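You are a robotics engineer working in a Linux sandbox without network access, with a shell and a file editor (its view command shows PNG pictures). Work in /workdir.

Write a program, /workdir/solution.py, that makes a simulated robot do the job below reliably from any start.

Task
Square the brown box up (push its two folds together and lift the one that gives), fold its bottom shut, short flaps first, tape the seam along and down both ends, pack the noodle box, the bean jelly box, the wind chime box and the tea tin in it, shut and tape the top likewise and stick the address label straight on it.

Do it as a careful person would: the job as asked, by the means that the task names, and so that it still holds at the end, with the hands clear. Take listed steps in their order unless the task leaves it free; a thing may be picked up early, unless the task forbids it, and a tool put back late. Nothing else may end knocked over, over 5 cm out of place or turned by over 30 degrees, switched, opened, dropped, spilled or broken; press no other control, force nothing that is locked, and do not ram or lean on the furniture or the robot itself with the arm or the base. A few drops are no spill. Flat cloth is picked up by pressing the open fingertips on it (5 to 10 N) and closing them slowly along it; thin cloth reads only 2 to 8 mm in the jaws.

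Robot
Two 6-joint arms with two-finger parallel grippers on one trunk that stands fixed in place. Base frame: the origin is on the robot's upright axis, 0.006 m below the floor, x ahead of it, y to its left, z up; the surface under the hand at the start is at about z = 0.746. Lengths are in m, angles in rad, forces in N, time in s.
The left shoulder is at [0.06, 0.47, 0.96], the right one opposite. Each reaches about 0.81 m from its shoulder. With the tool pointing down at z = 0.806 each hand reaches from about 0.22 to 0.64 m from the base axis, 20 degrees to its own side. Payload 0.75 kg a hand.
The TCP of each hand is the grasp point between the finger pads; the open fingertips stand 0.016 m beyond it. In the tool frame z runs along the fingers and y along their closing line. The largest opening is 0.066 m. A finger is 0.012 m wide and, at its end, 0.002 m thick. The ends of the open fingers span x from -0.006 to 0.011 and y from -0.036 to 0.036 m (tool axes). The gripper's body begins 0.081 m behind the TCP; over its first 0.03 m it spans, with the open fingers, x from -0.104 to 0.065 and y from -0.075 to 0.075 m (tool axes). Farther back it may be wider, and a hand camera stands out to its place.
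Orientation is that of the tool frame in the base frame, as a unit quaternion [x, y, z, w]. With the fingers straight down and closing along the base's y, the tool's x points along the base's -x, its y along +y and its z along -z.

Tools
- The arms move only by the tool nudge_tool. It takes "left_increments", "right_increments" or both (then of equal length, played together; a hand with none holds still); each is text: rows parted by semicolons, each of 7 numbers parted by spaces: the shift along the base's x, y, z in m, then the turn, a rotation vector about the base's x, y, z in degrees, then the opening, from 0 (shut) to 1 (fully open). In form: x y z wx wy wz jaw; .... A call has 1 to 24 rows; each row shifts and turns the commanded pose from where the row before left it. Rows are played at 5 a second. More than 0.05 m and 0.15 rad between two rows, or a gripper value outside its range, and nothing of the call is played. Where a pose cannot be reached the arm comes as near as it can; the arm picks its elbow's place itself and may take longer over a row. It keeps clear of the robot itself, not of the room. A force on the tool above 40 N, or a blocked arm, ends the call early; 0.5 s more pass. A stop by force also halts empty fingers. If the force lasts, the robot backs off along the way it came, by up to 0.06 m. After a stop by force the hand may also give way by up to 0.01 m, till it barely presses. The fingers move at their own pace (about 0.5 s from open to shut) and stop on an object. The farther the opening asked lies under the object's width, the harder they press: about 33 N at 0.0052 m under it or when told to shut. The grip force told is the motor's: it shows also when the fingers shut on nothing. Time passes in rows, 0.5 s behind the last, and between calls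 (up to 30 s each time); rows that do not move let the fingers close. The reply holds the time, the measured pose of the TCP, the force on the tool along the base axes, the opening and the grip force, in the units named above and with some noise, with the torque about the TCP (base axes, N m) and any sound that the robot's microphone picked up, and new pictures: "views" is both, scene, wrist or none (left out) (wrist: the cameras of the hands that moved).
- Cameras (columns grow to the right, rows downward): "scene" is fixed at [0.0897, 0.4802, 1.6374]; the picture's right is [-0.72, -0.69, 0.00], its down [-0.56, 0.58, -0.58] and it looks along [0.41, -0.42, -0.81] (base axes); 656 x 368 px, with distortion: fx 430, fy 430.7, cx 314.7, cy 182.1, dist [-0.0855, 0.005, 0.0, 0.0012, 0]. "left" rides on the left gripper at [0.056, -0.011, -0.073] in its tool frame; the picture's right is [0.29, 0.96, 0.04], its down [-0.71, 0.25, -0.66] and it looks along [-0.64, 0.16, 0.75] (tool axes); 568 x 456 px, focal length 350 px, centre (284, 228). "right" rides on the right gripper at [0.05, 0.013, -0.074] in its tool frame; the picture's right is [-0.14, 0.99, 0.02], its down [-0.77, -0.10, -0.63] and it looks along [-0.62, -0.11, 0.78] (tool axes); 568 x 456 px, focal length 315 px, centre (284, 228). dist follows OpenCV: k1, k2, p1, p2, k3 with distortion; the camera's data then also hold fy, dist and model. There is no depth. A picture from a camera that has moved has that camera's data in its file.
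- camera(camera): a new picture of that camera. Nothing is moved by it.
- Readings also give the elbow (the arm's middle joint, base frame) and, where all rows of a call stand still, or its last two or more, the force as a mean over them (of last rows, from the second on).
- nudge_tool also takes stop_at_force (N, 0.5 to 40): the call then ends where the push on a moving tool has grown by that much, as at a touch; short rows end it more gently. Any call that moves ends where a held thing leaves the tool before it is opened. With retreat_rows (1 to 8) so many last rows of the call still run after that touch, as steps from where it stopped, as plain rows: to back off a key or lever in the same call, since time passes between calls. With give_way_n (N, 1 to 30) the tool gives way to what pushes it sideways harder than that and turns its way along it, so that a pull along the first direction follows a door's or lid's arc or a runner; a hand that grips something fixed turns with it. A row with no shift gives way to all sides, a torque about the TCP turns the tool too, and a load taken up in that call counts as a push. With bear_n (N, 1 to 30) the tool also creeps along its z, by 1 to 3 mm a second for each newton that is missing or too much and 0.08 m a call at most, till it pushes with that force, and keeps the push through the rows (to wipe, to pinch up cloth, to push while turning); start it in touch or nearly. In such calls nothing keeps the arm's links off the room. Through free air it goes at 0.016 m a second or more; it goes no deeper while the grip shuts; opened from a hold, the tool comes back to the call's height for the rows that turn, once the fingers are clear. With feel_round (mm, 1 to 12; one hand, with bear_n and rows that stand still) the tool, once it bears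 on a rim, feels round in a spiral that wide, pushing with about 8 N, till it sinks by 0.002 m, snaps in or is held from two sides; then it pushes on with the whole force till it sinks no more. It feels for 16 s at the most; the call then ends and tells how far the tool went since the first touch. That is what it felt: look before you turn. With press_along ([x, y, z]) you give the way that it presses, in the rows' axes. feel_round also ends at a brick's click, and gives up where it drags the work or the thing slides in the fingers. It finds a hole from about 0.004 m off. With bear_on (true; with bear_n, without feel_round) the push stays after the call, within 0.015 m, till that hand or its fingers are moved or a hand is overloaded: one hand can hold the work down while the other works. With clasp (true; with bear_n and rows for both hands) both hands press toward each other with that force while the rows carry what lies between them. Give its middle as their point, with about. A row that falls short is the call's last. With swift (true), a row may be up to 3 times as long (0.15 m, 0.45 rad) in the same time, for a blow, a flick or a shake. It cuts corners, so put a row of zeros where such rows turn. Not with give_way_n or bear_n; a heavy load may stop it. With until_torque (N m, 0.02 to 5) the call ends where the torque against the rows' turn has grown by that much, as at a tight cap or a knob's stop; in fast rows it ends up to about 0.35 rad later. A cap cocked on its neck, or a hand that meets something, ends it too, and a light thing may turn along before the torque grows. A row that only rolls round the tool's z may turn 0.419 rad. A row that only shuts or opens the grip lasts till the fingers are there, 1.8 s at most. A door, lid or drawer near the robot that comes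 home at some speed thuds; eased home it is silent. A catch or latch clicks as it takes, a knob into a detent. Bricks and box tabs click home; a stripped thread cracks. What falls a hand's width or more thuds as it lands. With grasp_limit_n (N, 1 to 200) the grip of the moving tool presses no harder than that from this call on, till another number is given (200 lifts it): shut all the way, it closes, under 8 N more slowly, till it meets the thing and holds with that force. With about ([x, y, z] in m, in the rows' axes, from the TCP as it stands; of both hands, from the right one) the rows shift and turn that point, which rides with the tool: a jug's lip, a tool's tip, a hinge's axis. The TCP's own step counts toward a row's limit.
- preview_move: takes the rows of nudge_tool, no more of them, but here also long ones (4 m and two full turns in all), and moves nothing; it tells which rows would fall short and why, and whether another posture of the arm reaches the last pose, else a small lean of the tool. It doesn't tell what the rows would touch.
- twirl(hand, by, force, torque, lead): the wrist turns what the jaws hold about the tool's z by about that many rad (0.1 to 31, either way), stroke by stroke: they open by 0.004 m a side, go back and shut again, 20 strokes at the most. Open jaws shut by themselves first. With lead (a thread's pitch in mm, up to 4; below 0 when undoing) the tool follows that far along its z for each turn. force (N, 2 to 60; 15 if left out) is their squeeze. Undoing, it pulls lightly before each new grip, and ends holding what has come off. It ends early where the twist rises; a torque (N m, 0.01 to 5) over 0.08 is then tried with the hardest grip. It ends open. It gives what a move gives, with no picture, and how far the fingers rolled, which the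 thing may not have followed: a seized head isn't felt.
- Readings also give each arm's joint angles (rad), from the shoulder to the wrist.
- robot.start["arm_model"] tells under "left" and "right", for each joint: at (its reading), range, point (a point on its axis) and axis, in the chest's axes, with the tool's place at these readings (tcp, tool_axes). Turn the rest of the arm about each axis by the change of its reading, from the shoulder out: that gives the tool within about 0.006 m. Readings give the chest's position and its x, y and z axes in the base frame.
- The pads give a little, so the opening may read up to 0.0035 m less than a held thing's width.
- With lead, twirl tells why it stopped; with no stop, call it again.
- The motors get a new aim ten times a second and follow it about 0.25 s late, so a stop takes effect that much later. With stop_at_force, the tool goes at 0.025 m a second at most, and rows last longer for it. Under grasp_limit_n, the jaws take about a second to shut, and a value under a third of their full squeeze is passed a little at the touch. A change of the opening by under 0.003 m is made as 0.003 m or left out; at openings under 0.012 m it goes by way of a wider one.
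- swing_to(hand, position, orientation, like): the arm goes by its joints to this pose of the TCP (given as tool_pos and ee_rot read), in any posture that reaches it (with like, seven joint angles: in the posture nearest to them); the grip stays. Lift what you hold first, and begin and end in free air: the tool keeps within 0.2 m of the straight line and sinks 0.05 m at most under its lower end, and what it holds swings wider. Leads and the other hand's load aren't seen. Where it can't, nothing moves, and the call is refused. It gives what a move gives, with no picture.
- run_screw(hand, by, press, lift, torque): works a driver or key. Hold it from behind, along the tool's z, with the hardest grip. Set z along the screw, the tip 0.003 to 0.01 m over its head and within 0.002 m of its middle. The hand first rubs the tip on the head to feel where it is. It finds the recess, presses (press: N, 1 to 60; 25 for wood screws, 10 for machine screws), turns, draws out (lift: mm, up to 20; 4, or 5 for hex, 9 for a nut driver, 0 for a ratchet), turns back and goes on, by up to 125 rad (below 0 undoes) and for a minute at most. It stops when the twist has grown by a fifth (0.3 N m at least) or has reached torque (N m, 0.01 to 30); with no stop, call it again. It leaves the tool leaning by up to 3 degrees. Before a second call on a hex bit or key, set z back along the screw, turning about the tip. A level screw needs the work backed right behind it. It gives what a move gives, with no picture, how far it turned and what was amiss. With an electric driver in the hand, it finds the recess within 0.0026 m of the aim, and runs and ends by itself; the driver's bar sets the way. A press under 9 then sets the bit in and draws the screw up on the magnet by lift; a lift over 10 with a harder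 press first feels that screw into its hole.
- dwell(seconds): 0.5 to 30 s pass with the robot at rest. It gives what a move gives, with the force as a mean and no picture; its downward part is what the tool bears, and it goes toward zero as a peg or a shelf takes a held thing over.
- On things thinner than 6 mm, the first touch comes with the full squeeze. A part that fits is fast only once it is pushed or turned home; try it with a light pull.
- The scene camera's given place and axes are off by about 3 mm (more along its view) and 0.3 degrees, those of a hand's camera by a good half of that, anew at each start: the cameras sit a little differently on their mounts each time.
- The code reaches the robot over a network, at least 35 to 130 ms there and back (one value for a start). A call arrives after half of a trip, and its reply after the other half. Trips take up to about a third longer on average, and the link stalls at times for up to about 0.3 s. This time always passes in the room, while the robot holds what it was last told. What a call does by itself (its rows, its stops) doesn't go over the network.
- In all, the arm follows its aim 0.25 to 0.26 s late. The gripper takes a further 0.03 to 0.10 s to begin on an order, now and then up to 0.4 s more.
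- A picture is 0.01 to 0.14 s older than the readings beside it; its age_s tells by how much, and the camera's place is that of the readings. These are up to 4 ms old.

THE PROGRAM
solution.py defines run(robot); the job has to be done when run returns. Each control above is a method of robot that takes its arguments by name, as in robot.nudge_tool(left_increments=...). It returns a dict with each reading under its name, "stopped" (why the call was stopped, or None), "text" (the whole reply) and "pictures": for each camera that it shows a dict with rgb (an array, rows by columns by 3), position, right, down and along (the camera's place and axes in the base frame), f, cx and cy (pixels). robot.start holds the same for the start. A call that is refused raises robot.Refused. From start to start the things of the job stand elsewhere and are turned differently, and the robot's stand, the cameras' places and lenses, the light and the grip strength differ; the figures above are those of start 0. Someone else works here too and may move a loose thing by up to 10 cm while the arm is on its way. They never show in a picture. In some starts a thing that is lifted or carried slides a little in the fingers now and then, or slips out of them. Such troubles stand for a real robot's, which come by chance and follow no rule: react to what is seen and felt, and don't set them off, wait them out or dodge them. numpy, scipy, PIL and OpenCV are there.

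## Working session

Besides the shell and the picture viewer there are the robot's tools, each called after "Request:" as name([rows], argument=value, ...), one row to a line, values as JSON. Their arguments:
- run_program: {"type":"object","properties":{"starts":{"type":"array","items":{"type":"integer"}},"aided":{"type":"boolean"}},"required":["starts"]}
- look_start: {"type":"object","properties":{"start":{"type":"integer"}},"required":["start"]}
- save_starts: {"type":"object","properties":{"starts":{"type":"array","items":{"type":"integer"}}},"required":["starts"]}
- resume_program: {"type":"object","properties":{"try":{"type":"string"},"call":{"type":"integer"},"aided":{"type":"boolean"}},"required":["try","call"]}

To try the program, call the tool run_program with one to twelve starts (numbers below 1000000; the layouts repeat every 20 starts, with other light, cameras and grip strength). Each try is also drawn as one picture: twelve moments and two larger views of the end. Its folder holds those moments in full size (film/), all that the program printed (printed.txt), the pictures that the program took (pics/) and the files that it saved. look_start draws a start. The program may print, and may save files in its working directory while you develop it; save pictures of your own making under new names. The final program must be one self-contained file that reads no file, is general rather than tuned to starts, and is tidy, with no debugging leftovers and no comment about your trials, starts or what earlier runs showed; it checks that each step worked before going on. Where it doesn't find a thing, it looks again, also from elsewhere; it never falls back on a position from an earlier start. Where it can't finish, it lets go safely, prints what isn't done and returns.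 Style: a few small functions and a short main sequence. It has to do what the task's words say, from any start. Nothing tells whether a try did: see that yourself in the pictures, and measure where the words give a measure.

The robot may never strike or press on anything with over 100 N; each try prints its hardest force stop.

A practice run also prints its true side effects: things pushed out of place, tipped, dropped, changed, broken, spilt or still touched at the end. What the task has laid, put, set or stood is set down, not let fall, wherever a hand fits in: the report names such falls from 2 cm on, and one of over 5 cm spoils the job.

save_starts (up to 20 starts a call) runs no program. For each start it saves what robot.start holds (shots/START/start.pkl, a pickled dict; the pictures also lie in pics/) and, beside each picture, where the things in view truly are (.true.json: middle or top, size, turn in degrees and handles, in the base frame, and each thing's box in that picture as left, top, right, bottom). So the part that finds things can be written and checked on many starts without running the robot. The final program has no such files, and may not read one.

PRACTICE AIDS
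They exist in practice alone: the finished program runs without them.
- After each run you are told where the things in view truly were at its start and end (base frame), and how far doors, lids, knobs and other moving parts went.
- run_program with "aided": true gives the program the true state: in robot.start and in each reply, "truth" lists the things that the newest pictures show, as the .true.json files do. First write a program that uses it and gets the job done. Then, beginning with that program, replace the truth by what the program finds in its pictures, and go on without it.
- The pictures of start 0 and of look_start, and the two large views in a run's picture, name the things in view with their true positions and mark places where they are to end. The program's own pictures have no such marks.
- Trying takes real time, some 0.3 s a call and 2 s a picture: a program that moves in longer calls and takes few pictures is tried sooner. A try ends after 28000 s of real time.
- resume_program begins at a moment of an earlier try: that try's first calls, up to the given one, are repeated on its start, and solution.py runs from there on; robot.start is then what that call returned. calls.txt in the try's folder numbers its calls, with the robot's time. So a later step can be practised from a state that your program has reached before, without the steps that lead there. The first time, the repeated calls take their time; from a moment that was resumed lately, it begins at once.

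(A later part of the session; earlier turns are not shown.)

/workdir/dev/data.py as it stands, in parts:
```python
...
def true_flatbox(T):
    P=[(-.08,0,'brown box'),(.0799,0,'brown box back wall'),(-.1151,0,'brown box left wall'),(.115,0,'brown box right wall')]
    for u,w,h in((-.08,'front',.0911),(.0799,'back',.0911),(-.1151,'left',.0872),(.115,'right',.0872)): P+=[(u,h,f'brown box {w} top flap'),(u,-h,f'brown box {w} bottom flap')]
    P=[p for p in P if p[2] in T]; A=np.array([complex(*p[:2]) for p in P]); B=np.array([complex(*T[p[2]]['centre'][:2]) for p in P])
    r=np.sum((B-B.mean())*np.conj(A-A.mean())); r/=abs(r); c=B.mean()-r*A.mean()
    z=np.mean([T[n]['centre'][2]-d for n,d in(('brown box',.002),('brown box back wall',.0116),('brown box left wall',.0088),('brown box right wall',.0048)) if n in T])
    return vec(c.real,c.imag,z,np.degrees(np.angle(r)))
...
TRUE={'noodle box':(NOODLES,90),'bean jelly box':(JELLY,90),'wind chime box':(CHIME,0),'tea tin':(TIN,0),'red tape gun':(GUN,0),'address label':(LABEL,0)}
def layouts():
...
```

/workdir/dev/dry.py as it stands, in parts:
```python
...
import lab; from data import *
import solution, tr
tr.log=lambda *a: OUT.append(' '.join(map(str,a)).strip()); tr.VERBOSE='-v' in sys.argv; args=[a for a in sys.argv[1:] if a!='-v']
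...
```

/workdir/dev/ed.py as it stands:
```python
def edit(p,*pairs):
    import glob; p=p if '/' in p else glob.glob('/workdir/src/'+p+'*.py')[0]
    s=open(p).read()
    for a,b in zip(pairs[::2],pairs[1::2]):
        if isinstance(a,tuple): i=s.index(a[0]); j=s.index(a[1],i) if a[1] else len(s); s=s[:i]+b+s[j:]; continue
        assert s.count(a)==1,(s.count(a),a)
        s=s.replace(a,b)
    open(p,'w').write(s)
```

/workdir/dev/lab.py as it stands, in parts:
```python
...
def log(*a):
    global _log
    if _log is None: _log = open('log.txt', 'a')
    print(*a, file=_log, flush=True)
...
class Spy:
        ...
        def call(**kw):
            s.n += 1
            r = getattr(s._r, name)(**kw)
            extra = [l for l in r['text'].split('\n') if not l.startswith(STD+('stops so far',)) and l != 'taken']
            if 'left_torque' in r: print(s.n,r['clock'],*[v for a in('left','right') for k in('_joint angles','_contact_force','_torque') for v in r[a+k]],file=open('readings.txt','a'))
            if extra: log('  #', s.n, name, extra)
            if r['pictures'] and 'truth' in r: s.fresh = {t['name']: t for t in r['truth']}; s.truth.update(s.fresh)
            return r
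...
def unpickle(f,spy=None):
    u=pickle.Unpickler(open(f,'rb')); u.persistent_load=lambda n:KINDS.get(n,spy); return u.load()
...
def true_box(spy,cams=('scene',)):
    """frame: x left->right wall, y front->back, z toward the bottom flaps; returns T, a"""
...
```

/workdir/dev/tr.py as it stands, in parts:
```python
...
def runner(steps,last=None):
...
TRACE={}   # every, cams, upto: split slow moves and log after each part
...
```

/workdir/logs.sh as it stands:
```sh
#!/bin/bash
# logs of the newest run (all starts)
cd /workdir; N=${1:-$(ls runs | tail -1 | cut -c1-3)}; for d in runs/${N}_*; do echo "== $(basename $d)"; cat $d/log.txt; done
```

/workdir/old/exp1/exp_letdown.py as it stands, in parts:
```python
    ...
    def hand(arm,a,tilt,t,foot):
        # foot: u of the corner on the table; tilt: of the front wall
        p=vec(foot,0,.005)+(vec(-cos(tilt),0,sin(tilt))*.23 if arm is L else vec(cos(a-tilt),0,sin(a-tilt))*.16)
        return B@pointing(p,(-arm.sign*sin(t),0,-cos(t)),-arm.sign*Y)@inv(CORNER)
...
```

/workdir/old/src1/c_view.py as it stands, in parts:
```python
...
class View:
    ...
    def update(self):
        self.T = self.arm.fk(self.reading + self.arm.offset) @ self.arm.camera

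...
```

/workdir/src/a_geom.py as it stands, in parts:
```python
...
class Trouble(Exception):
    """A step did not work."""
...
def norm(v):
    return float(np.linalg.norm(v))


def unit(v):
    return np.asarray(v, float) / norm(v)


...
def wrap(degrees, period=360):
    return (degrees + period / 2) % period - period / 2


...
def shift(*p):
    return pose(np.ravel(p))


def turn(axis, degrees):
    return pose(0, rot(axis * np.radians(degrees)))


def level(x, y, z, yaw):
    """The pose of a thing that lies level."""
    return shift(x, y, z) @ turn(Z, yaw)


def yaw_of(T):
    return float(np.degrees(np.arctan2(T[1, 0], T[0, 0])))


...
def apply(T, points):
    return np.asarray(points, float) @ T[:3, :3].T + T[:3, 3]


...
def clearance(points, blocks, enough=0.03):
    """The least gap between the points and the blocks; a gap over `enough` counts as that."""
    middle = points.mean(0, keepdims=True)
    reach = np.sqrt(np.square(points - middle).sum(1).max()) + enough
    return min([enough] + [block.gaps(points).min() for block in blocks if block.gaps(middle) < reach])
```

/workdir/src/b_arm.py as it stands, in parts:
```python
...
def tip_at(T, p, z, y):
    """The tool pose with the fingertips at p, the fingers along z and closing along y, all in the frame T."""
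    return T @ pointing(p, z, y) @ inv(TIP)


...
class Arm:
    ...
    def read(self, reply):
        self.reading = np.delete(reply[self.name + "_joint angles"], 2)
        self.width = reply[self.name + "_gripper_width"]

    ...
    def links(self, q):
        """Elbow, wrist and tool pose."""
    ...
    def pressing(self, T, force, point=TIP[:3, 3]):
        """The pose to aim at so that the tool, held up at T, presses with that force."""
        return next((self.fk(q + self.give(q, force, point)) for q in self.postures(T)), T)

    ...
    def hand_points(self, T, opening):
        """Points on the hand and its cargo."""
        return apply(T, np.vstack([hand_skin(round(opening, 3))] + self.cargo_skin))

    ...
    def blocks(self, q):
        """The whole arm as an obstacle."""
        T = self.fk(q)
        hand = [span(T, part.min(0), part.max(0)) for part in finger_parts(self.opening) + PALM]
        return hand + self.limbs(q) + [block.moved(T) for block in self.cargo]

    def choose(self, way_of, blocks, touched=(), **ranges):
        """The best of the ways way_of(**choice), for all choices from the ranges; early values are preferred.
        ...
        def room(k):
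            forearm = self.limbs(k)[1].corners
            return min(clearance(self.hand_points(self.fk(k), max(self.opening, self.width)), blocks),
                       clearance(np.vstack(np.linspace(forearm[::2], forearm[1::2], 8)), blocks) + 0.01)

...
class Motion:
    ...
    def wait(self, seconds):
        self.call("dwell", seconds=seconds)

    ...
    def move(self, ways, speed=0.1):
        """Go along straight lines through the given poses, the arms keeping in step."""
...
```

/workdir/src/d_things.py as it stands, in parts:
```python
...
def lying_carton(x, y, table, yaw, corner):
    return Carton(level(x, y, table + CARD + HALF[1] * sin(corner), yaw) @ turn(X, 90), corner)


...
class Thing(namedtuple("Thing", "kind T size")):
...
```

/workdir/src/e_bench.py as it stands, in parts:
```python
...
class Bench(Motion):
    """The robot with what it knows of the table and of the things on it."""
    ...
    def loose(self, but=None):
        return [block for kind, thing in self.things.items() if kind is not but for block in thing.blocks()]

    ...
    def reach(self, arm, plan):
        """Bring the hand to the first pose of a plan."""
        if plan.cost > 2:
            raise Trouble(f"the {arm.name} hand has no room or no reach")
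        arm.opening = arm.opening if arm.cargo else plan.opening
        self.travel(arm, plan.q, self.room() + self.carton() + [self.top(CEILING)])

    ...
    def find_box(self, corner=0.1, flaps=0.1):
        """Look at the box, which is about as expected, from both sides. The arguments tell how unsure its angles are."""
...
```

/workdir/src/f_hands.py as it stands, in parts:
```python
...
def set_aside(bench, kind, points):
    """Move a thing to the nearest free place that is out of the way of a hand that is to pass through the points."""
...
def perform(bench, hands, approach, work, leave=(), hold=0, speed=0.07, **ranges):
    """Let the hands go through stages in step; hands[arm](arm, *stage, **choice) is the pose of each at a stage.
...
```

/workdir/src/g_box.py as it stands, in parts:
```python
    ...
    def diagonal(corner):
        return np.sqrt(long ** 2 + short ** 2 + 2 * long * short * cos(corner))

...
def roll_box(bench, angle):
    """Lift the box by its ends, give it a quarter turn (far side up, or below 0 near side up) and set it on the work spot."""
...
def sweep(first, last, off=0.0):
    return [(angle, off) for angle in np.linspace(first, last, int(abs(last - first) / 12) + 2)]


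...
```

```bash
cd /workdir && ./logs.sh | cut -c1-200; cat > tmp/fr.py <<'EOF'
import sys; sys.path.insert(0,'/workdir/dev')
from lab import *
def tau(a,q,F,M):
    elbow,wrist,T=a.links(q); across=rot(Z*a.sign*q[0])@Y
    axes=np.array([Z*a.sign,across,across,unit(wrist-elbow)*a.sign,T[:3,:3]@rot(-Z*a.sign*q[5])@Y,T[:3,2]*a.sign])
    lev=T[:3,3]-np.array([a.shoulder,a.shoulder,elbow,wrist,wrist,wrist])
    return np.sum((np.cross(lev,F)+M)*axes,1)
S={}
for f in sorted(glob.glob('/workdir/runs/064*/moves.pkl')):
    D,b=unpickle(f)
    for a in b.arms:
        d=[x for x in D if x['arm']==a.name]; A={k:np.array([x[k] for x in d]) for k in d[0]}
        A['tau']=np.array([tau(a,x['reading'],x['F'],x['M']) for x in d]); A['a']=a; S[f.split('/')[-2][4:],a.name]=A
if __name__=='__main__':
  for k,A in S.items():
    a=A['a']; e=A['reading']-A['wanted']; sat=np.abs(A['lead'])>FRICTION*.99; s=np.sign(A['lead'])
    pe=np.array([(a.fk(r)-a.fk(w))[:3,3] for r,w in zip(A['reading'],A['wanted'])])*1e3
    print(k,'pos err rms',np.sqrt((pe**2).mean(0)).round(1),'mean',pe.mean(0).round(1))
    big=A['n']==0
    print('   extra fric mrad',np.array([-(e[big,i]*s[big,i]).mean() for i in range(6)]).round(4)*1e3,'mean',(e.mean(0)*1e3).round(1),'sd',(e.std(0)*1e3).round(1))
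    print('   |tau|',np.abs(A['tau'][big]).mean(0).round(2),'+-',np.abs(A['tau'][big]).std(0).round(2),'creep',(np.abs(A['reading']-A['first']).mean(0)*1e3).round(1))
EOF
python3 tmp/fr.py
```

```text
== 064_start12
== 064_start3
== 064_start9
('start12', 'left') pos err rms [1.1 1.3 2.3] mean [ 0.9  1.  -1.9]
   extra fric mrad [ 0.7  3.5  2.2  1.6  1.  -0.4] mean [-3.3  4.3  0.8  0.3 -1.5 -2.7] sd [2.7 3.8 4.3 3.1 4.  4.3]
   |tau| [1.04 0.81 3.21 0.33 2.27 0.05] +- [0.72 0.55 1.31 0.32 1.03 0.03] creep [0.3 0.6 0.8 0.4 0.4 0.5]
('start12', 'right') pos err rms [1.1 0.9 2. ] mean [ 0.7 -0.2 -1.4]
   extra fric mrad [ 1.   2.9  2.   0.7  2.  -2. ] mean [-1.5  5.8 -2.7  0.6  1.6 -3. ] sd [2.4 4.3 4.6 2.7 3.9 3.7]
   |tau| [0.98 0.62 3.91 0.31 2.53 0.04] +- [0.69 0.55 0.92 0.26 0.78 0.03] creep [0.3 0.6 0.8 0.4 0.6 0.6]
('start3', 'left') pos err rms [1.2 0.7 2.2] mean [ 1.  -0.  -1.9]
   extra fric mrad [ 1.1  1.5  1.2 -0.3 -0.3  0.7] mean [-1.4  7.2 -2.3  0.9 -0.4 -2.5] sd [2.4 3.5 3.5 2.4 3.5 3.6]
   |tau| [0.7  0.56 3.49 0.4  2.22 0.04] +- [0.49 0.59 1.16 0.25 0.78 0.03] creep [0.4 0.5 0.7 0.4 0.7 0.5]
('start3', 'right') pos err rms [1.  0.8 2. ] mean [-0.1  0.5 -1.2]
   extra fric mrad [ 0.4  3.4  2.2  0.4 -0.3  2.3] mean [ 1.4  4.6 -1.8 -0.2  2.2 -0.7] sd [2.  4.8 4.3 2.7 3.9 3.8]
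   |tau| [1.1  0.65 3.65 0.41 2.45 0.03] +- [0.93 0.75 0.83 0.33 0.68 0.02] creep [0.3 0.4 0.6 0.4 0.4 0.4]
('start9', 'left') pos err rms [0.8 0.7 2.9] mean [ 0.4  0.3 -2.7]
   extra fric mrad [ 0.7  1.   1.1  0.8  0.8 -1.6] mean [-0.4  7.   0.2 -1.8 -0.6 -2.4] sd [1.9 2.9 3.3 3.1 3.6 4.5]
   |tau| [0.78 0.73 3.11 0.28 1.8  0.03] +- [0.69 0.8  1.02 0.2  0.91 0.02] creep [0.3 0.5 0.7 0.4 0.6 0.5]
('start9', 'right') pos err rms [1.2 1.2 2.8] mean [-0.4  0.9 -2.3]
   extra fric mrad [ 1.1 -1.3  2.6  0.9 -1.3  1.8] mean [ 2.6  5.5  1.4 -0.1 -1.8  2.1] sd [2.3 5.1 6.1 5.8 4.6 6.5]
   |tau| [0.7  0.92 4.5  0.32 2.46 0.03] +- [0.47 0.66 1.01 0.17 0.96 0.03] creep [0.3 0.4 0.7 0.5 0.4 0.6]cat: runs/064_start12/log.txt: No such file or directory
cat: runs/064_start3/log.txt: No such file or directory
cat: runs/064_start9/log.txt: No such file or directory
```

```bash
cd /workdir && cat > tmp/fr2.py <<'EOF'
exec(open('/workdir/tmp/fr.py').read().split("if __name__")[0])
rows=[]
for k,A in S.items():
    a=A['a']
    for j,q in enumerate(A['wanted']):
        if A['dt'][j]>1: continue
        elbow,wrist,T=a.links(q); out=rot(Z*a.sign*q[0])@X; hand,fore=T[:3,3]-wrist,unit(wrist-elbow); pa=T[:3,:3]@rot(-Z*a.sign*q[5])@Y
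        rows.append(dict(k=k,a=(elbow-a.shoulder)@out,b=(wrist-elbow)@out,c=hand@out,g4=-a.sign*np.cross(fore,hand)[2],g5=-np.cross(pa,hand)[2],g6=a.sign*T[2,1],dev=A['reading'][j]-q+A['sag'][j],e=A['reading'][j]-q,l=A['lead'][j]/FRICTION,n=A['n'][j],arm=a,q=q,F=A['F'][j]))
g=lambda n:np.array([r[n] for r in rows]); one=np.ones(len(rows)); l=g('l'); dev=g('dev'); res=np.zeros_like(dev)
for i,fs in enumerate([[],['a','b','c'],['b','c'],['g4'],['g5'],['g6']]):
    M=np.column_stack([g(f) for f in fs]+[one,l[:,i]]); w=np.linalg.lstsq(M,dev[:,i],rcond=None)[0]; res[:,i]=dev[:,i]-M@w
    print(i,fs,w.round(4).tolist(),'rms %.1f -> %.1f'%(1e3*np.sqrt((g('e')[:,i]**2).mean()),1e3*res[:,i].std()))
pe=np.array([(r['arm'].fk(r['q']+d)-r['arm'].fk(r['q']))[:3,3] for r,d in zip(rows,res)])*1e3
print(pe.std(0),np.abs(pe).max(0), 'big',pe[g('n')==0].std(0))
for k in S: m=np.array([r['k']==k for r in rows]); print(k,pe[m].mean(0).round(1),pe[m].std(0).round(1))
# phantom force against position Jacobian of the first three joints
t=[]
for r in rows:
    a=r['arm']; q=r['q']; elbow,wrist,T=a.links(q); across=rot(Z*a.sign*q[0])@Y
    t.append(np.sum(np.cross(wrist-np.array([a.shoulder,a.shoulder,elbow]),r['F'])*np.array([Z*a.sign,across,across]),1))
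t=np.array(t); big=g('n')==0
for k in S: m=np.array([r['k']==k for r in rows])&big; print(k,(t*l[:,:3])[m].mean(0),(t*l[:,:3])[m].std(0))
EOF
python3 tmp/fr2.py
```

```text
0 [] [-0.0004, -0.0006] rms 3.1 -> 3.0
1 ['a', 'b', 'c'] [0.0607, 0.0091, 0.0141, 0.0097, -0.0014] rms 7.2 -> 3.6
2 ['b', 'c'] [0.0078, 0.0074, 0.0036, -0.0019] rms 4.8 -> 4.4
3 ['g4'] [0.0384, -0.0001, -0.0] rms 3.6 -> 3.6
4 ['g5'] [0.0163, -0.0, -0.0008] rms 4.3 -> 4.2
5 ['g6'] [0.0018, -0.0014, 0.0006] rms 5.1 -> 4.8
[0.884 0.844 1.249] [3.332 3.196 5.964] big [0.833 0.829 1.163]
('start12', 'left') [ 0.4  1.  -0.2] [0.7 0.8 1.1]
('start12', 'right') [ 0.4 -0.2  0.4] [0.7 0.9 1.2]
('start3', 'left') [ 0.5  0.  -0.1] [0.6 0.7 0.9]
('start3', 'right') [-0.5  0.5  0.8] [1.  0.6 1.4]
('start9', 'left') [-0.   0.3 -0.6] [0.6 0.6 0.8]
('start9', 'right') [-0.6  0.9 -0.3] [0.9 0.8 1.4]
('start12', 'left') [-0.333 -2.351 -1.236] [0.253 0.828 0.632]
('start12', 'right') [-0.28  -2.167 -1.559] [0.264 0.675 0.397]
('start3', 'left') [-0.176 -2.143 -1.551] [0.262 0.929 0.573]
('start3', 'right') [-0.297 -2.147 -1.61 ] [0.31  0.702 0.322]
('start9', 'left') [-0.211 -2.035 -1.498] [0.258 0.624 0.408]
('start9', 'right') [-0.244 -1.948 -2.08 ] [0.195 0.668 0.255]
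```

```bash
cd /workdir && cat >> tmp/fr2.py <<'EOF'
print()
for k in list(S)[:1]: pass
idx=[(i-1,i) for i in range(1,len(rows)) if rows[i]['n']>0 and rows[i]['k']==rows[i-1]['k']]
d=np.array([norm((rows[j]['arm'].fk(rows[j]['q'])-rows[j]['arm'].fk(rows[i]['q']))[:3,3]) for i,j in idx]); I,J=np.array(idx).T
for lo,hi in((0,.006),(.006,.015),(.015,.03),(.03,1)):
    m=(d>lo)&(d<hi); print(lo,m.sum(),'pos corr',[round(np.corrcoef(pe[I[m],c],pe[J[m],c])[0,1],2) for c in range(3)],'diff sd',(pe[I[m]]-pe[J[m]]).std(0).round(2),'joint corr',[round(np.corrcoef(res[I[m],c],res[J[m],c])[0,1],1) for c in range(6)])
for i in (1,2):
    print(i,[ (round(res[(l[:,i]>=x)&(l[:,i]<y),i].mean()*1e3,1),round(res[(l[:,i]>=x)&(l[:,i]<y),i].std()*1e3,1)) for x,y in((-2,-.99),(-.99,-.5),(-.5,0),(0,.5),(.5,.99),(.99,2))])
EOF
python3 tmp/fr2.py | tail -6 | sed 's/np.float64//g'; cat > tmp/free.py <<'EOF'
import sys; sys.path.insert(0,'/workdir/dev')
from data import *
for s,T in layouts():
    p=true_flatbox(T); G=level(*p); out=[]
    for n,(k,dy) in TRUE.items():
        if n in T and k is not LABEL:
            t=Thing(k,level(*T[n]['centre'][:2],p[2],T[n]['yaw']+dy),vec(*T[n]['size'])[[1,0,2] if dy else [0,1,2]] if len(k.size) else vec())
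            out.append([clearance(apply(G,[(sg*.195,v,.01) for v in(-.03,0,.03)]),t.blocks(),.3) for sg in(-1,1)])
    print(s,(np.min(out,0)*1e3).round().astype(int),end='; ')
EOF
python3 tmp/free.py
```

```text
0 123 pos corr [(0.6), (0.73), (0.49)] diff sd [0.8  0.64 1.31] joint corr [(0.8), (0.6), (0.6), (0.2), (0.7), (0.4)]
0.006 155 pos corr [(0.67), (0.64), (0.32)] diff sd [0.73 0.75 1.53] joint corr [(0.8), (0.4), (0.6), (0.2), (0.4), (0.3)]
0.015 121 pos corr [(0.45), (0.51), (0.2)] diff sd [0.86 0.82 1.57] joint corr [(0.7), (0.0), (0.2), (0.1), (0.3), (0.3)]
0.03 79 pos corr [(0.55), (0.41), (0.17)] diff sd [0.9  0.89 1.47] joint corr [(0.6), (0.3), (0.4), (0.5), (0.5), (0.5)]
1 [((-0.0), (3.5)), ((0.8), (4.1)), ((-0.0), (2.7)), ((-0.5), (3.2)), ((0.6), (4.3)), ((-0.0), (3.6))]
2 [((0.0), (4.9)), ((-4.8), (2.4)), ((3.4), (0.0)), ((-2.1), (3.9)), ((4.7), (4.2)), ((-0.1), (3.7))]
0 [38 69]; 1 [11 52]; 2 [24 45]; 3 [16 12]; 4 [21 73]; 5 [33 11]; 6 [ 67 129]; 7 [54 87]; 8 [56 58]; 9 [27 30]; 10 [95 57]; 11 [16 24]; 12 [ 81 159]; 13 [34 75]; 14 [43 39]; 15 [31 62]; 16 [98 27]; 17 [87 40]; 18 [ 7 79]; 19 [80 86]; 
```

```bash
cd /workdir && python3 - <<'EOF'
import sys; sys.path.insert(0,'dev')
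from ed import edit
edit('b',"FRICTION = vec(0.002, 0.016, 0.005, 0.002, 0.003, 0.003)","FRICTION = vec(0.0026, 0.0174, 0.007, 0.002, 0.004, 0.003)",
"""        own = vec(0, 0.088 * a + 0.03 * b + 0.025 * c - 0.005, 0.023 * b,
                  -0.044 * self.sign * np.cross(fore, hand)[2], -0.018 * np.cross(pitch_axis, hand)[2], 0)""",
"""        own = vec(0, 0.065 * a + 0.012 * b + 0.016 * c + 0.008, 0.008 * (b + c) + 0.0036,
                  -0.04 * self.sign * np.cross(fore, hand)[2], -0.017 * np.cross(pitch_axis, hand)[2], 0)""",
"(0.0015, 0.008)","(0.0025, 0.02)","0.8 * error","0.6 * error",
"        for last_try in (False, False, True):\n            chain","        arm.trim = arm.trim / 2\n        for last_try in (False, False, True):\n            chain")
EOF
cat > solution.py <<'EOF'
import sys; sys.path.insert(0,'/workdir/dev')
from tr import *
def exp(b):
    spy=b.robot; L,R=b.arms
    ground=level(*b.box.T[:2,3],b.table[2,3],yaw_of(b.box.T))
    def at(arm,half,z,lean,F=0):
        return arm.pressing(tip_at(ground,(arm.sign*half,0,z),(-arm.sign*sin(lean),0,-cos(lean)),-arm.sign*Y)@shift(.005,0,0),-F*arm.sign*ground[:3,0])
    def corner(a): return (apply(inv(ground)@a.at,(-.002,0,.016))*1e3).round().astype(int)[[0,2]]
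    def go(half,zs,leans,F=0,speed=.03): b.move({a:[at(a,half,z*1e-3,t,F)] for a,z,t in zip(b.arms,zs,leans)},speed)
    def state(tag,cams=('scene',)):
        r=b.call('dwell',seconds=1); T,c=true_box(spy,cams)
        log('  ',spy.n,tag,'c=%.1f z=%.0f'%(c,(T[2,3]-b.table[2,3])*1e3),corner(L),corner(R),*[np.round(r[a.name+'_contact_force']).astype(int) for a in b.arms]); return c,T[2,3]-b.table[2,3]
    perform(b,dict.fromkeys(b.arms,at),[(.206,ABOVE,25),(.206,.03,25)],[(.206,.02,25)],opening=[OPEN])
    for op,zs,leans,leans2 in ((OPEN,(2,7),(20,20),(31,31)),(OPEN,(3,10),(28,28),(28,28)),(0,(3,10),(28,28),(28,28)),(OPEN,(0,4),(10,10),(10,10))):
        log(op,zs,leans,leans2); zs=vec(*zs); L.opening=R.opening=op
        go(.204,(16,16),leans); go(.204,zs,leans); state('down')
        go(.192,zs,leans,7); state('in',('left','right'))
        for F in (8,12,16,20):
            go(.192,zs+15,leans2,F)
            c,z=state('F %d'%F)
            if c>6 or z<.008: break
        go(.192,zs+15,leans,5); go(.192,zs+3,leans,3); go(.204,zs+3,leans); state('out')
run=runner(dict(survey=Bench.survey,exp=exp))
EOF
```

```text
(no output)
```

Request:
run_program(starts=[19], aided=true)

```text
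start 19: the program ran to its end; ended at 186 s after 138 calls; force stops 0; side effects: gift box left is still touched; picture: runs/065_start19/film.png
truly, at the start (base frame, m): brown box middle [0.409, 0.058, 0.737], turned -84.0 degrees; noodle box middle [0.474, 0.418, 0.751], turned 100.0 degrees; brown box inside top [0.365, 0.054, 0.819], turned -84.0 degrees; bean jelly box middle [0.222, 0.46, 0.75], turned -173.0 degrees; wind chime box middle [0.298, 0.264, 0.762], turned -18.0 degrees; tea tin middle [0.319, -0.286, 0.77], turned -88.0 degrees; address label middle [0.536, 0.302, 0.81], turned -84.0 degrees; brown box back bottom flap middle [0.334, -0.11, 0.746], turned to 0.0 degrees (shut 90.0, open 0.0); brown box front bottom flap middle [0.318, 0.049, 0.737], turned to 0.0 degrees (shut 90.0, open 0.0); brown box back wall middle [0.425, -0.101, 0.746], turned to 178.0 degrees (shut 90.0, open 0.0); brown box left bottom flap middle [0.319, 0.085, 0.744], turned to 0.0 degrees (shut 90.0, open 0.0); brown box left wall middle [0.406, 0.093, 0.744], turned to 2.0 degrees (shut 90.0, open 0.0); brown box back top flap middle [0.516, -0.092, 0.746], turned to 0.0 degrees (shut 90.0, open 0.0); brown box front top flap middle [0.5, 0.067, 0.737], turned to 0.0 degrees (shut 90.0, open 0.0); brown box left top flap middle [0.493, 0.102, 0.744], turned to 0.0 degrees (shut 90.0, open 0.0); label feeder middle [0.562, 0.304, 0.773], turned -84.0 degrees
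truly, at the end (base frame, m): brown box middle [0.426, 0.086, 0.737], turned -80.0 degrees; noodle box middle [0.474, 0.418, 0.751], turned 100.0 degrees; brown box inside top [0.382, 0.079, 0.819], turned -80.0 degrees; bean jelly box middle [0.222, 0.46, 0.75], turned -173.0 degrees; wind chime box middle [0.298, 0.264, 0.762], turned -18.0 degrees; tea tin middle [0.319, -0.286, 0.77], turned -88.0 degrees; address label middle [0.536, 0.302, 0.81], turned -84.0 degrees; brown box left wall middle [0.42, 0.121, 0.743], turned to 2.0 degrees (shut 90.0, open 0.0); brown box left bottom flap middle [0.334, 0.106, 0.743], turned to 0.0 degrees (shut 90.0, open 0.0); brown box left top flap middle [0.506, 0.136, 0.744], turned to -0.1 degrees (shut 90.0, open 0.0); brown box right wall middle [0.459, -0.106, 0.74], turned to 2.0 degrees (shut 90.0, open 0.0); brown box front bottom flap middle [0.336, 0.071, 0.737], turned to 0.1 degrees (shut 90.0, open 0.0); brown box right bottom flap middle [0.373, -0.121, 0.74], turned to -0.1 degrees (shut 90.0, open 0.0); red tape gun middle [0.482, -0.367, 0.764], turned 24.0 degrees; brown box front top flap middle [0.516, 0.102, 0.737], turned to 0.4 degrees (shut 90.0, open 0.0); brown box back wall middle [0.453, -0.071, 0.746], turned to 178.0 degrees (shut 90.0, open 0.0)
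truly, parts that move: brown box back bottom flap turns from 90 (shut) to 0 (open) degrees: 0 at the start, 0 to 0.1 on the way, 0.1 at the end; brown box front bottom flap turns from 90 (shut) to 0 (open) degrees: 0 at the start, 0 to 0.1 on the way, 0.1 at the end; brown box back wall turns from 90 (shut) to 0 (open) degrees: 178 at the start, 171.8 to 178 on the way, 178 at the end; brown box left bottom flap turns from 90 (shut) to 0 (open) degrees: 0 at the start, 0 to 0 on the way, 0 at the end; brown box left wall turns from 90 (shut) to 0 (open) degrees: 2 at the start, 2 to 8.2 on the way, 2 at the end; brown box back top flap turns from 90 (shut) to 0 (open) degrees: 0 at the start, 0 to 0 on the way, -0 at the end; brown box front top flap turns from 90 (shut) to 0 (open) degrees: 0 at the start, 0 to 0.5 on the way, 0.4 at the end; brown box left top flap turns from 90 (shut) to 0 (open) degrees: 0 at the start, -0.2 to 0 on the way, -0.1 at the end
```

```bash
cd /workdir && ./logs.sh | cut -c1-200
```

```text
== 065_start19
  cal [ 5.6 -5.8  0.5 -0.3] 0.95
  locate noodle [10 -6 -1] 0.83 
  locate jelly [ 9 -7 -1] 0.54 
  locate chime [ 9 -5 -1] 0.88 
  locate tea [ 2 -4  0] 0.61 
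  locate tape [ 2 -6 -1] 0.81 
  locate address [ 9 -7 -1] 0.90 
CKPT survey 065_start19 62 t=104
  plan left 0.04 open=0.066 
  plan right 0.10 open=0.066 
0.066 (2, 7) (20, 20) (31, 31)
   71 down c=2.0 z=6 [-203    5] [204   7] [-12  10  12] [-11  -5   6]
   75 in c=2.0 z=7 [-196    4] [193   5] [-12  23  13] [-10 -15   5]
   78 F 8 c=2.0 z=16 [-194   10] [193  17] [  6   7 -12] [14 -5 -9]
   81 F 12 c=2.0 z=16 [-195    9] [194  17] [ -1  15 -11] [  9 -14  -8]
   84 F 16 c=8.2 z=16 [-194   10] [193  17] [ 0 22 -9] [ 13 -20  -9]
   89 out c=2.0 z=6 [-203    4] [205   5] [11 -9 -6] [10  5 -8]
0.066 (3, 10) (28, 28) (28, 28)
   93 down c=2.0 z=6 [-204    6] [205   8] [-16  10  15] [-7 -2  6]
   97 in c=2.0 z=6 [-196    5] [194   9] [-11  22  12] [-11 -18   7]
   100 F 8 c=2.0 z=6 [-184   18] [179  24] [  6  -3 -10] [ 2  2 -8]
   105 out c=2.0 z=6 [-198   13] [205  10] [ 9 -9 -2] [ 8  3 -7]
0 (3, 10) (28, 28) (28, 28)
   109 down c=2.0 z=6 [-202   13] [206   9] [-12   8  20] [-8 -3  5]
   113 in c=2.0 z=6 [-189   13] [189   9] [-7 15 15] [-12 -12   6]
   116 F 8 c=2.0 z=6 [-184   18] [180  25] [  9  -6 -10] [ 7  3 -9]
   121 out c=2.0 z=6 [-199   14] [205  11] [ 8 -9 -2] [11  6 -5]
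0.066 (0, 4) (10, 10) (10, 10)
   125 down c=2.0 z=6 [-201   10] [203   5] [-9 10 20] [-11  -6   6]
   129 in c=2.0 z=6 [-186   10] [185   6] [-10  16  15] [-12 -12   6]
   132 F 8 c=2.0 z=6 [-181   15] [179  19] [ 2 -2 -9] [-2 -1 -9]
   137 out c=2.0 z=6 [-198   10] [204   5] [ 11 -11   0] [14  8 -8]
CKPT exp 065_start19 138 t=186
```

```bash
cd /workdir && python3 - <<'EOF'
import sys; sys.path.insert(0,'dev')
from ed import edit
edit('/workdir/solution.py',("    for op,zs,leans,leans2","run=runner"),'''    def G():
        T,c=true_box(spy,('scene','left','right')); return level(*T[:2,3],b.table[2,3],wrap(yaw_of(T)+90,180)-90)
    g0=inv(G())@ground
    for op,zs,leans,leans2 in ((OPEN,(1,10),(15,15),(35,35)),(0,(1,10),(15,15),(35,35)),(0,(1,3),(15,15),(35,35)),(0,(-2,10),(2,2),(35,35)),(0,(1,10),(15,15),(50,50)),(0,(1,3),(15,15),(20,20))):
        log(op,zs,leans,leans2); zs=vec(*zs); L.opening=R.opening=op
        go(.206,(25,25),leans,speed=.08); go(.204,zs,leans)
        go(.193,zs,leans,6); state('in')
        go(.193,zs+20,leans,7)
        for F in (7,10,13,16,20):
            go(.193,zs+30,leans2,F)
            c,z=state('F %d'%F)
            if c>6 or z<.008: break
        go(.193,zs+30,leans,4); go(.193,zs+5,leans,2); go(.204,zs+5,leans); go(.22,(60,60),leans,speed=.1); ground=G()@g0; state('out')
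''')
EOF
```

```text
(no output)
```

Request:
resume_program(try="065_start19", call=62, aided=true)

```text
start 19: the program ran to its end; ended at 237 s after 117 calls; force stops 0; side effects: none; picture: runs/066_start19/film.png
truly, at the start (base frame, m): brown box middle [0.409, 0.058, 0.737], turned -84.0 degrees; noodle box middle [0.474, 0.418, 0.751], turned 100.0 degrees; brown box inside top [0.365, 0.054, 0.819], turned -84.0 degrees; bean jelly box middle [0.222, 0.46, 0.75], turned -173.0 degrees; wind chime box middle [0.298, 0.264, 0.762], turned -18.0 degrees; tea tin middle [0.319, -0.286, 0.77], turned -88.0 degrees; address label middle [0.536, 0.302, 0.81], turned -84.0 degrees; brown box back bottom flap middle [0.334, -0.11, 0.746], turned to 0.0 degrees (shut 90.0, open 0.0); brown box front bottom flap middle [0.318, 0.049, 0.737], turned to 0.0 degrees (shut 90.0, open 0.0); brown box back wall middle [0.425, -0.101, 0.746], turned to 178.0 degrees (shut 90.0, open 0.0); brown box left bottom flap middle [0.319, 0.085, 0.744], turned to 0.0 degrees (shut 90.0, open 0.0); brown box left wall middle [0.406, 0.093, 0.744], turned to 2.0 degrees (shut 90.0, open 0.0); brown box back top flap middle [0.516, -0.092, 0.746], turned to 0.0 degrees (shut 90.0, open 0.0); brown box front top flap middle [0.5, 0.067, 0.737], turned to 0.0 degrees (shut 90.0, open 0.0); brown box left top flap middle [0.493, 0.102, 0.744], turned to 0.0 degrees (shut 90.0, open 0.0); label feeder middle [0.562, 0.304, 0.773], turned -84.0 degrees
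truly, at the end (base frame, m): brown box middle [0.41, 0.054, 0.737], turned -84.0 degrees; noodle box middle [0.474, 0.418, 0.751], turned 100.0 degrees; brown box inside top [0.366, 0.049, 0.819], turned -84.0 degrees; bean jelly box middle [0.222, 0.46, 0.75], turned -173.0 degrees; wind chime box middle [0.298, 0.264, 0.762], turned -18.0 degrees; tea tin middle [0.319, -0.286, 0.77], turned -88.0 degrees; address label middle [0.536, 0.302, 0.81], turned -84.0 degrees; brown box left wall middle [0.406, 0.089, 0.749], turned to 6.1 degrees (shut 90.0, open 0.0); red tape gun middle [0.482, -0.367, 0.764], turned 24.0 degrees; brown box right wall middle [0.432, -0.14, 0.745], turned to 6.1 degrees (shut 90.0, open 0.0); brown box left bottom flap middle [0.319, 0.08, 0.749], turned to 0.0 degrees (shut 90.0, open 0.0); brown box right bottom flap middle [0.345, -0.149, 0.745], turned to -0.0 degrees (shut 90.0, open 0.0); brown box left top flap middle [0.493, 0.099, 0.749], turned to -0.0 degrees (shut 90.0, open 0.0); brown box back wall middle [0.428, -0.104, 0.758], turned to 173.9 degrees (shut 90.0, open 0.0); brown box right top flap middle [0.519, -0.13, 0.746], turned to 0.2 degrees (shut 90.0, open 0.0); brown box back bottom flap middle [0.337, -0.114, 0.758], turned to 0.0 degrees (shut 90.0, open 0.0)
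truly, parts that move: brown box back bottom flap turns from 90 (shut) to 0 (open) degrees: 0 at the start, 0 to 0 on the way, 0 at the end; brown box front bottom flap turns from 90 (shut) to 0 (open) degrees: 0 at the start, 0 to 0 on the way, 0 at the end; brown box back wall turns from 90 (shut) to 0 (open) degrees: 178 at the start, 157.7 to 178 on the way, 173.9 at the end; brown box left bottom flap turns from 90 (shut) to 0 (open) degrees: 0 at the start, 0 to 0 on the way, 0 at the end; brown box left wall turns from 90 (shut) to 0 (open) degrees: 2 at the start, 2 to 22.3 on the way, 6.1 at the end; brown box back top flap turns from 90 (shut) to 0 (open) degrees: 0 at the start, 0 to 0 on the way, 0 at the end; brown box front top flap turns from 90 (shut) to 0 (open) degrees: 0 at the start, 0 to 0.5 on the way, 0.3 at the end; brown box left top flap turns from 90 (shut) to 0 (open) degrees: 0 at the start, 0 to 0 on the way, -0 at the end
```

```bash
cd /workdir && ./logs.sh | cut -c1-200
```

```text
== 066_start19
  plan left 0.04 open=0.066 
  plan right 0.10 open=0.066 
0.066 (1, 10) (15, 15) (35, 35)
   75 in c=2.0 z=7 [-194    4] [196   8] [-6 15 11] [-11 -17   6]
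   79 F 7 c=18.3 z=32 [-192   26] [192  38] [ 8  1 -6] [ 4 -7  5]
   88 out c=3.6 z=9 [-223   56] [221  56] [ 2 -2 -7] [14  6 -8]
0 (1, 10) (15, 15) (35, 35)
   93 in c=2.4 z=7 [-195    3] [196   8] [-9 17 11] [-12 -18   4]
   97 F 7 c=18.3 z=32 [-192   27] [192  38] [ 9  1 -7] [ 3 -5  5]
   106 out c=3.6 z=9 [-225   57] [220  56] [ 6 -4 -9] [14  7 -8]
0 (1, 3) (15, 15) (35, 35)
   111 in c=3.5 z=8 [-197    3] [194   3] [-10  19   9] [-15 -17   9]
   115 F 7 c=19.0 z=34 [-192   27] [191  31] [ 7  0 -7] [ 3 -6  5]
   124 out c=4.5 z=10 [-220   57] [221  57] [10 -8 -8] [14  7 -8]
0 (-2, 10) (2, 2) (35, 35)
   129 in c=3.6 z=9 [-199    1] [196   7] [-15  26  12] [-12 -20   4]
   133 F 7 c=20.8 z=36 [-192   26] [190  40] [ 7  2 -3] [ 3 -5  4]
   142 out c=5.2 z=11 [-221   57] [222  56] [ 12 -10  -8] [14  8 -6]
0 (1, 10) (15, 15) (50, 50)
   147 in c=4.7 z=10 [-196    4] [194   8] [-11  20  10] [-14 -17   5]
   151 F 7 c=22.3 z=38 [-190   31] [190  39] [2 3 4] [ 3 -4  4]
   160 out c=6.3 z=12 [-221   57] [220  58] [11 -8 -8] [13  7 -8]
0 (1, 3) (15, 15) (20, 20)
   165 in c=6.1 z=12 [-196    3] [194   3] [-13  22  11] [-16 -18   9]
   169 F 7 c=21.1 z=36 [-192   25] [191  30] [ 13  -3 -10] [13  1 -8]
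   178 out c=6.1 z=12 [-222   57] [221  57] [ 5 -4 -8] [12  6 -8]
CKPT exp 066_start19 179 t=237
```

```bash
cd /workdir && cp solution.py old/exp1/exp_open3.py && python3 - <<'EOF'
import sys; sys.path.insert(0,'dev')
from ed import edit
edit('f',("def perform(",""),'''def prepare(bench, hands, stages, **ranges):
    """Bring the hands to the first of some stages; hands[arm](arm, *stage, **choice) is the pose of each at a stage.

    For each hand the choice from the ranges is made that suits all stages best, and things that are in the way even
    so are first set aside. The result is a function that takes the hands on through stages, in step.
    """
    def best(arm, blocks):
        return arm.choose(lambda opening, **choice: [hands[arm](arm, *stage, **choice) for stage in stages],
                          bench.room() + blocks, [bench.top()], **ranges)

    def advance(further, speed=0.07):
        bench.move({arm: [hands[arm](arm, *stage, **choices[arm]) for stage in further] for arm in hands}, speed)

    for arm in hands:
        if best(arm, bench.loose()).cost > 0.6:
            plan = best(arm, bench.things[LABEL].blocks())
            points = np.vstack([arm.hand_points(T, plan.opening) for T in plan.way])
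            for kind, thing in bench.things.items():
                if kind is not LABEL and clearance(points, thing.blocks()) < 0.006:
                    set_aside(bench, kind, points)
    choices = {}
    for arm in hands:
        plan = best(arm, bench.loose())
        bench.reach(arm, plan)
        choices[arm] = {name: value for name, value in plan.choice.items() if name != "opening"}
    return advance


''')
edit('g',("def square_up(","def work_spot"),'''def diagonal(corner):
    """The distance between the two folds."""
    return 2 * np.sqrt(HALF[0] ** 2 + HALF[1] ** 2 + 2 * HALF[0] * HALF[1] * cos(corner))


def push_folds(bench, overbend):
    """Push the folds together and up, past square since the card springs back, and let the box down on its side."""
    def on_fold(arm, corner, lifted, drift, lean, force=0, out=0, up=0, *, along, first_lean, back):
        tilt = lifted * np.degrees(np.arcsin(2 * HALF[1] * sin(corner) / diagonal(corner)))
        folds = {-1: 2 * HALF[0] * vec(-cos(tilt), 0, sin(tilt)), 1: 2 * HALF[1] * vec(cos(corner - tilt), 0, sin(corner - tilt))}
        up += CARD if lean or arm.sign > 0 else 0
        point = folds[arm.sign] + (drift - (folds[-1] + folds[1])[0] / 2 + arm.sign * (out - 0.0015), along, up)
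        lean = min(lean or first_lean, 45 + 45 * lifted if arm.sign < 0 else 90)
        tool = tip_at(ground @ shift(point) @ turn(X, back), (0, 0, 0), (-arm.sign * sin(lean), 0, -cos(lean)), -arm.sign * Y)
        return arm.pressing(tool @ shift(0.005, 0, 0), -force * arm.sign * ground[:3, 0])

    ground, flat = level(*bench.box.T[:2, 3], bench.table[2, 3], yaw_of(bench.box.T)), bench.box.corner
    approach = [(flat, 0, 0, 0, 0, 0.011, up) for up in (ABOVE, 0.032)]
    lift = [(flat, 0, 0, 0, 0, 0.011), (flat, 0, 0, 0, 6), (flat + 11, 1, 0, 15, 7), (flat + 17, 1, 0, 35, 8), (flat + 19, 1, 0, 36, 12)]
    bend = [(corner, 1, 0, min(corner / 2 + 22, 72), max(13 - corner / 4, 0)) for corner in np.linspace(flat + 25, overbend, 20)]
    lower = [(overbend * (1 - t) + 88 * t, 1 - t, 0.04 * t, 72) for t in np.linspace(0.1, 1, 10)]
    leave = [(88, 0, 0.04, 72, 0, 0.01, 0.015), (88, 0, 0.04, 72, 0, 0.03, ABOVE)]
    advance = prepare(bench, dict.fromkeys(bench.arms, on_fold), approach + lift + bend + lower + leave, opening=[0.04, 0],
                      along=(0, -0.015, 0.015), first_lean=(15, 8, 0), back=(0, 15, 30, 45))
    advance(approach)
    advance(lift, 0.03)
    advance(bend, 0.05)
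    bench.wait(10)
    advance(lower + leave, 0.05)
    bench.box = lying_carton(*apply(ground, (0.04, 0, 0)), yaw_of(ground), 90)


def square_up(bench):
    push_folds(bench, 135)
    if abs(bench.find_box(corner=10).corner - 90) > 12:
        raise Trouble("the box is not square")


''',
('''    perform(bench, dict.fromkeys(bench.arms, on_end), [(0, 0, 0.03, 0.06)''',"    bench.box = box"),
'''    stages = [(0, 0, 0.03, 0.06), (0, 0, 0.02, 0), (0, 0, 0, 0), (0, 0, 0, 0), *((t, 1, 0, 0) for t in np.linspace(0, 1, 7)),
              (1, 0, 0, 0), (1, 0, 0, 0), (1, 0, 0.012, 0), (1, 0, 0.025, 0.08)]
    prepare(bench, dict.fromkeys(bench.arms, on_end), stages,
            opening=[0.06], first_lean=(30, 40, 20), last_lean=(30, 20, 40), slant=(10, 20, 0))(stages)
''',
('''    perform(bench, dict.fromkeys(bench.arms, on_end), [(0, 0.035''',"    bench.box = bench.box.at(finish)"),
'''    stages = [(0, 0.035, 0.06), (0, 0.02, 0), *((t, 0, 0) for t in (0, *np.linspace(0, 1, 9), 1)), (1, 0.015, 0), (1, 0.03, 0.06)]
    prepare(bench, dict.fromkeys(bench.arms, on_end), stages,
            opening=[0], pitch=(32, 42, 22), lag=(0.6, 0.3, 0.9), aside=(0, 12))(stages, 0.05)
''',
"""        perform(bench, hands, [(-5, 0.03), (-5, 0.015)], sweep(-5, overbend), sweep(overbend, 60) + [(50, 0.04)], hold=9, opening=[OPEN])
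""","""        advance = prepare(bench, hands, [(-5, 0.03)] + sweep(-5, overbend), opening=[OPEN])
        advance(sweep(-5, overbend))
        bench.wait(9)
        advance(sweep(overbend, 60) + [(50, 0.04)])
""",
"    perform(bench, hands, [(-5, 0.03), (-5, 0.015)], sweep(-5, 92), hold=5, opening=[OPEN])\n","    prepare(bench, hands, [(-5, 0.03)] + sweep(-5, 92), opening=[OPEN])(sweep(-5, 92))\n    bench.wait(5)\n")
EOF
cat > solution.py <<'EOF'
import sys; sys.path.insert(0,'/workdir/dev')
from tr import *
steps=dict(survey=Bench.survey,square=square_up,stand=lambda b:roll_box(b,-90),fold=fold_bottom)
TRACE.update(every=4)
run=runner(steps)
EOF
sed -i 's/^import solution, tr$/import solution, tr; tr.TRACE.clear()/' dev/dry.py; time python3 dev/dry.py square 19 9 2 3 5 -v
```

```text
2 t=77 cpu=5 [square] | set aside noodle box | plan left 0.02 open=0.066 spin=0 pitc=0 | plan left 0.02 open=0.066 spin=0 pitc=0 | by [0.01  0.017] | plan left 1.25 open=0.04 alon=-0.015 firs=0 back=15 (strain 0.68@30/39 d=0.551 q=[ 0.5  1.1  1.1  1.4  1.2 -2.3]; gap 3@5) | plan right 0.04 open=0.04 alon=0 firs=15 back=0
3 t=76 cpu=8 [square] | set aside noodle box | plan left 0.15 open=0.061 spin=0 pitc=10 | plan left 0.15 open=0.061 spin=0 pitc=10 | by [0.    0.245] | plan left 0.14 open=0.04 alon=-0.015 firs=15 back=0 | plan right 0.10 open=0 alon=0.015 firs=15 back=0
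5 t=79 cpu=9 [square] | set aside bean jelly box | plan left 0.03 open=0.057 spin=0 pitc=0 | plan left 0.03 open=0.057 spin=0 pitc=0 | by [-0.018  0.03 ] | plan left 0.58 open=0.04 alon=0.015 firs=15 back=0 (strain 0.90@5/39 d=0.363 q=[ 0.8  0.5  2.1  1.4  0.2 -1.7]; gap 17@2) | plan right 0.60 open=0 alon=-0.015 firs=15 back=45 (strain 0.41@0/39 d=0.290 q=[ 0.2  0.1  2.3 -1.3 -0.3 -0.4]; gap 7@2)
9 t=76 cpu=6 [square] | set aside noodle box | plan left 0.02 open=0.066 spin=0 pitc=0 | plan left 0.02 open=0.066 spin=0 pitc=0 | by [0.03  0.017] | plan left 0.12 open=0 alon=-0.015 firs=0 back=0 | plan right 0.08 open=0 alon=-0.015 firs=15 back=0
19 t=50 cpu=2 [square] | plan left 0.05 open=0.04 alon=0 firs=15 back=0 | plan right 0.04 open=0.04 alon=0 firs=15 back=0
real	0m30.817s
user	0m30.112s
sys	0m0.222s
```

Request:
resume_program(try="065_start19", call=62, aided=true)

```text
start 19: the program ran to its end; ended at 194 s after 63 calls; force stops 0; side effects: none; picture: runs/067_start19/film.png
truly, at the start (base frame, m): brown box middle [0.409, 0.058, 0.737], turned -84.0 degrees; noodle box middle [0.474, 0.418, 0.751], turned 100.0 degrees; brown box inside top [0.365, 0.054, 0.819], turned -84.0 degrees; bean jelly box middle [0.222, 0.46, 0.75], turned -173.0 degrees; wind chime box middle [0.298, 0.264, 0.762], turned -18.0 degrees; tea tin middle [0.319, -0.286, 0.77], turned -88.0 degrees; address label middle [0.536, 0.302, 0.81], turned -84.0 degrees; brown box back bottom flap middle [0.334, -0.11, 0.746], turned to 0.0 degrees (shut 90.0, open 0.0); brown box front bottom flap middle [0.318, 0.049, 0.737], turned to 0.0 degrees (shut 90.0, open 0.0); brown box back wall middle [0.425, -0.101, 0.746], turned to 178.0 degrees (shut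 90.0, open 0.0); brown box left bottom flap middle [0.319, 0.085, 0.744], turned to 0.0 degrees (shut 90.0, open 0.0); brown box left wall middle [0.406, 0.093, 0.744], turned to 2.0 degrees (shut 90.0, open 0.0); brown box back top flap middle [0.516, -0.092, 0.746], turned to 0.0 degrees (shut 90.0, open 0.0); brown box front top flap middle [0.5, 0.067, 0.737], turned to 0.0 degrees (shut 90.0, open 0.0); brown box left top flap middle [0.493, 0.102, 0.744], turned to 0.0 degrees (shut 90.0, open 0.0); label feeder middle [0.562, 0.304, 0.773], turned -84.0 degrees
truly, at the end (base frame, m): noodle box middle [0.474, 0.418, 0.751], turned 100.0 degrees; brown box inside top [0.358, 0.053, 0.819], turned -84.0 degrees; wind chime box middle [0.298, 0.264, 0.762], turned -18.0 degrees; tea tin middle [0.319, -0.286, 0.77], turned -88.0 degrees; address label middle [0.536, 0.302, 0.81], turned -84.0 degrees; brown box left bottom flap middle [0.312, 0.083, 0.744], turned to 0.0 degrees (shut 90.0, open 0.0); brown box front bottom flap middle [0.312, 0.048, 0.737], turned to 0.0 degrees (shut 90.0, open 0.0); brown box back bottom flap middle [0.328, -0.111, 0.746], turned to 0.0 degrees (shut 90.0, open 0.0); brown box left wall middle [0.399, 0.092, 0.744], turned to 2.0 degrees (shut 90.0, open 0.0); brown box back wall middle [0.419, -0.102, 0.746], turned to 178.0 degrees (shut 90.0, open 0.0); brown box left top flap middle [0.486, 0.101, 0.744], turned to 0.0 degrees (shut 90.0, open 0.0); brown box front top flap middle [0.493, 0.067, 0.737], turned to 0.1 degrees (shut 90.0, open 0.0); brown box back top flap middle [0.51, -0.092, 0.746], turned to 0.0 degrees (shut 90.0, open 0.0); red tape gun middle [0.482, -0.367, 0.764], turned 24.0 degrees
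truly, parts that move: brown box back bottom flap turns from 90 (shut) to 0 (open) degrees: 0 at the start, 0 to 0 on the way, 0 at the end; brown box front bottom flap turns from 90 (shut) to 0 (open) degrees: 0 at the start, 0 to 0 on the way, 0 at the end; brown box back wall turns from 90 (shut) to 0 (open) degrees: 178 at the start, 178 to 178 on the way, 178 at the end; brown box left bottom flap turns from 90 (shut) to 0 (open) degrees: 0 at the start, 0 to 0 on the way, 0 at the end; brown box left wall turns from 90 (shut) to 0 (open) degrees: 2 at the start, 2 to 2 on the way, 2 at the end; brown box back top flap turns from 90 (shut) to 0 (open) degrees: 0 at the start, 0 to 0 on the way, 0 at the end; brown box front top flap turns from 90 (shut) to 0 (open) degrees: 0 at the start, 0 to 0.1 on the way, 0.1 at the end; brown box left top flap turns from 90 (shut) to 0 (open) degrees: 0 at the start, 0 to 0 on the way, 0 at the end
```

```bash
cd /workdir && ./logs.sh | cut -c1-200
```

```text
== 067_start19
  plan left 0.05 open=0.04 alon=0 firs=15 back=0 
  plan right 0.06 open=0.04 alon=-0.015 firs=15 back=0 
   2/2 #67 c=2 b[-0 0 0 0] t[-0 0 0 0] [ 0.417 -0.021  0.742] -84 [-0.  1. -0.] l[-1 -2  2][ 2 -2  6] r[0 2 2][1 1 5]
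   4/5 #70 c=2 b[-0 0 0 0] t[0 0 0 0] [ 0.416 -0.03   0.742] -84 [-0.  1. -0.] l[ 0 -1  0][ 8 -5 -6] r[ 1 -1  1][2 2 3]
   5/5 #73 c=2 b[-0 0 0 0] t[0 0 0 0] [ 0.416 -0.03   0.742] -84 [-0.  1. -0.] l[ 2 -1  1][11 -6 -9] r[ 0  0 -1][ 8  3 -3]
   4/20 #76 c=2 b[-0 0 0 0] t[0 0 0 0] [ 0.416 -0.03   0.742] -84 [-0.  1. -0.] l[ 2 -1  0][11 -7 -9] r[1 0 1][12  4 -8]
   8/20 #79 c=2 b[-0 0 0 0] t[0 0 0 0] [ 0.416 -0.03   0.742] -84 [-0.  1. -0.] l[ 2 -1  1][10 -5 -6] r[1 0 2][ 8  3 -5]
   12/20 #82 c=2 b[-0 0 0 0] t[0 0 0 0] [ 0.416 -0.03   0.742] -84 [-0.  1. -0.] l[2 0 2][-10   6   6] r[ 0 -1  0][-11  -3   4]
   16/20 #85 c=2 b[-0 0 0 0] t[0 0 0 0] [ 0.416 -0.03   0.742] -84 [-0.  1. -0.] l[2 0 1][ -2   2 -10] r[ 0  0 -2][-1 -2 -8]
   20/20 #88 c=2 b[-0 0 0 0] t[0 0 0 0] [ 0.416 -0.03   0.742] -84 [-0.  1. -0.] l[1 0 3][-10   9   5] r[ 0  0 -1][-6 -4 -2]
   4/12 #92 c=2 b[-0 0 0 0] t[0 0 0 0] [ 0.416 -0.03   0.742] -84 [-0.  1. -0.] l[2 0 3][-10   5   7] r[0 0 0][10  4 -9]
   8/12 #95 c=2 b[-0 0 0 0] t[0 0 0 0] [ 0.416 -0.03   0.742] -84 [-0.  1. -0.] l[ 4 -1  4][-9 10  7] r[1 0 1][14  5 -8]
   12/12 #98 c=2 b[-0 0 0 0] t[0 0 0 0] [ 0.411 -0.022  0.742] -84 [-0.  1. -0.] l[ 0  0 -1][ 5 -5 -9] r[ 0 -1 -1][-1  2 -9]
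  box [32, 22, 22] moved [0. 0.] 0 c=90 [0 0 0 0] err [ 16. -45.  78.] -0.7 c=2 b[-0 0 0 0] t[0 0 0 0]
FAIL Trouble('the box is not as it should be') square_up:42>find_box:173
```

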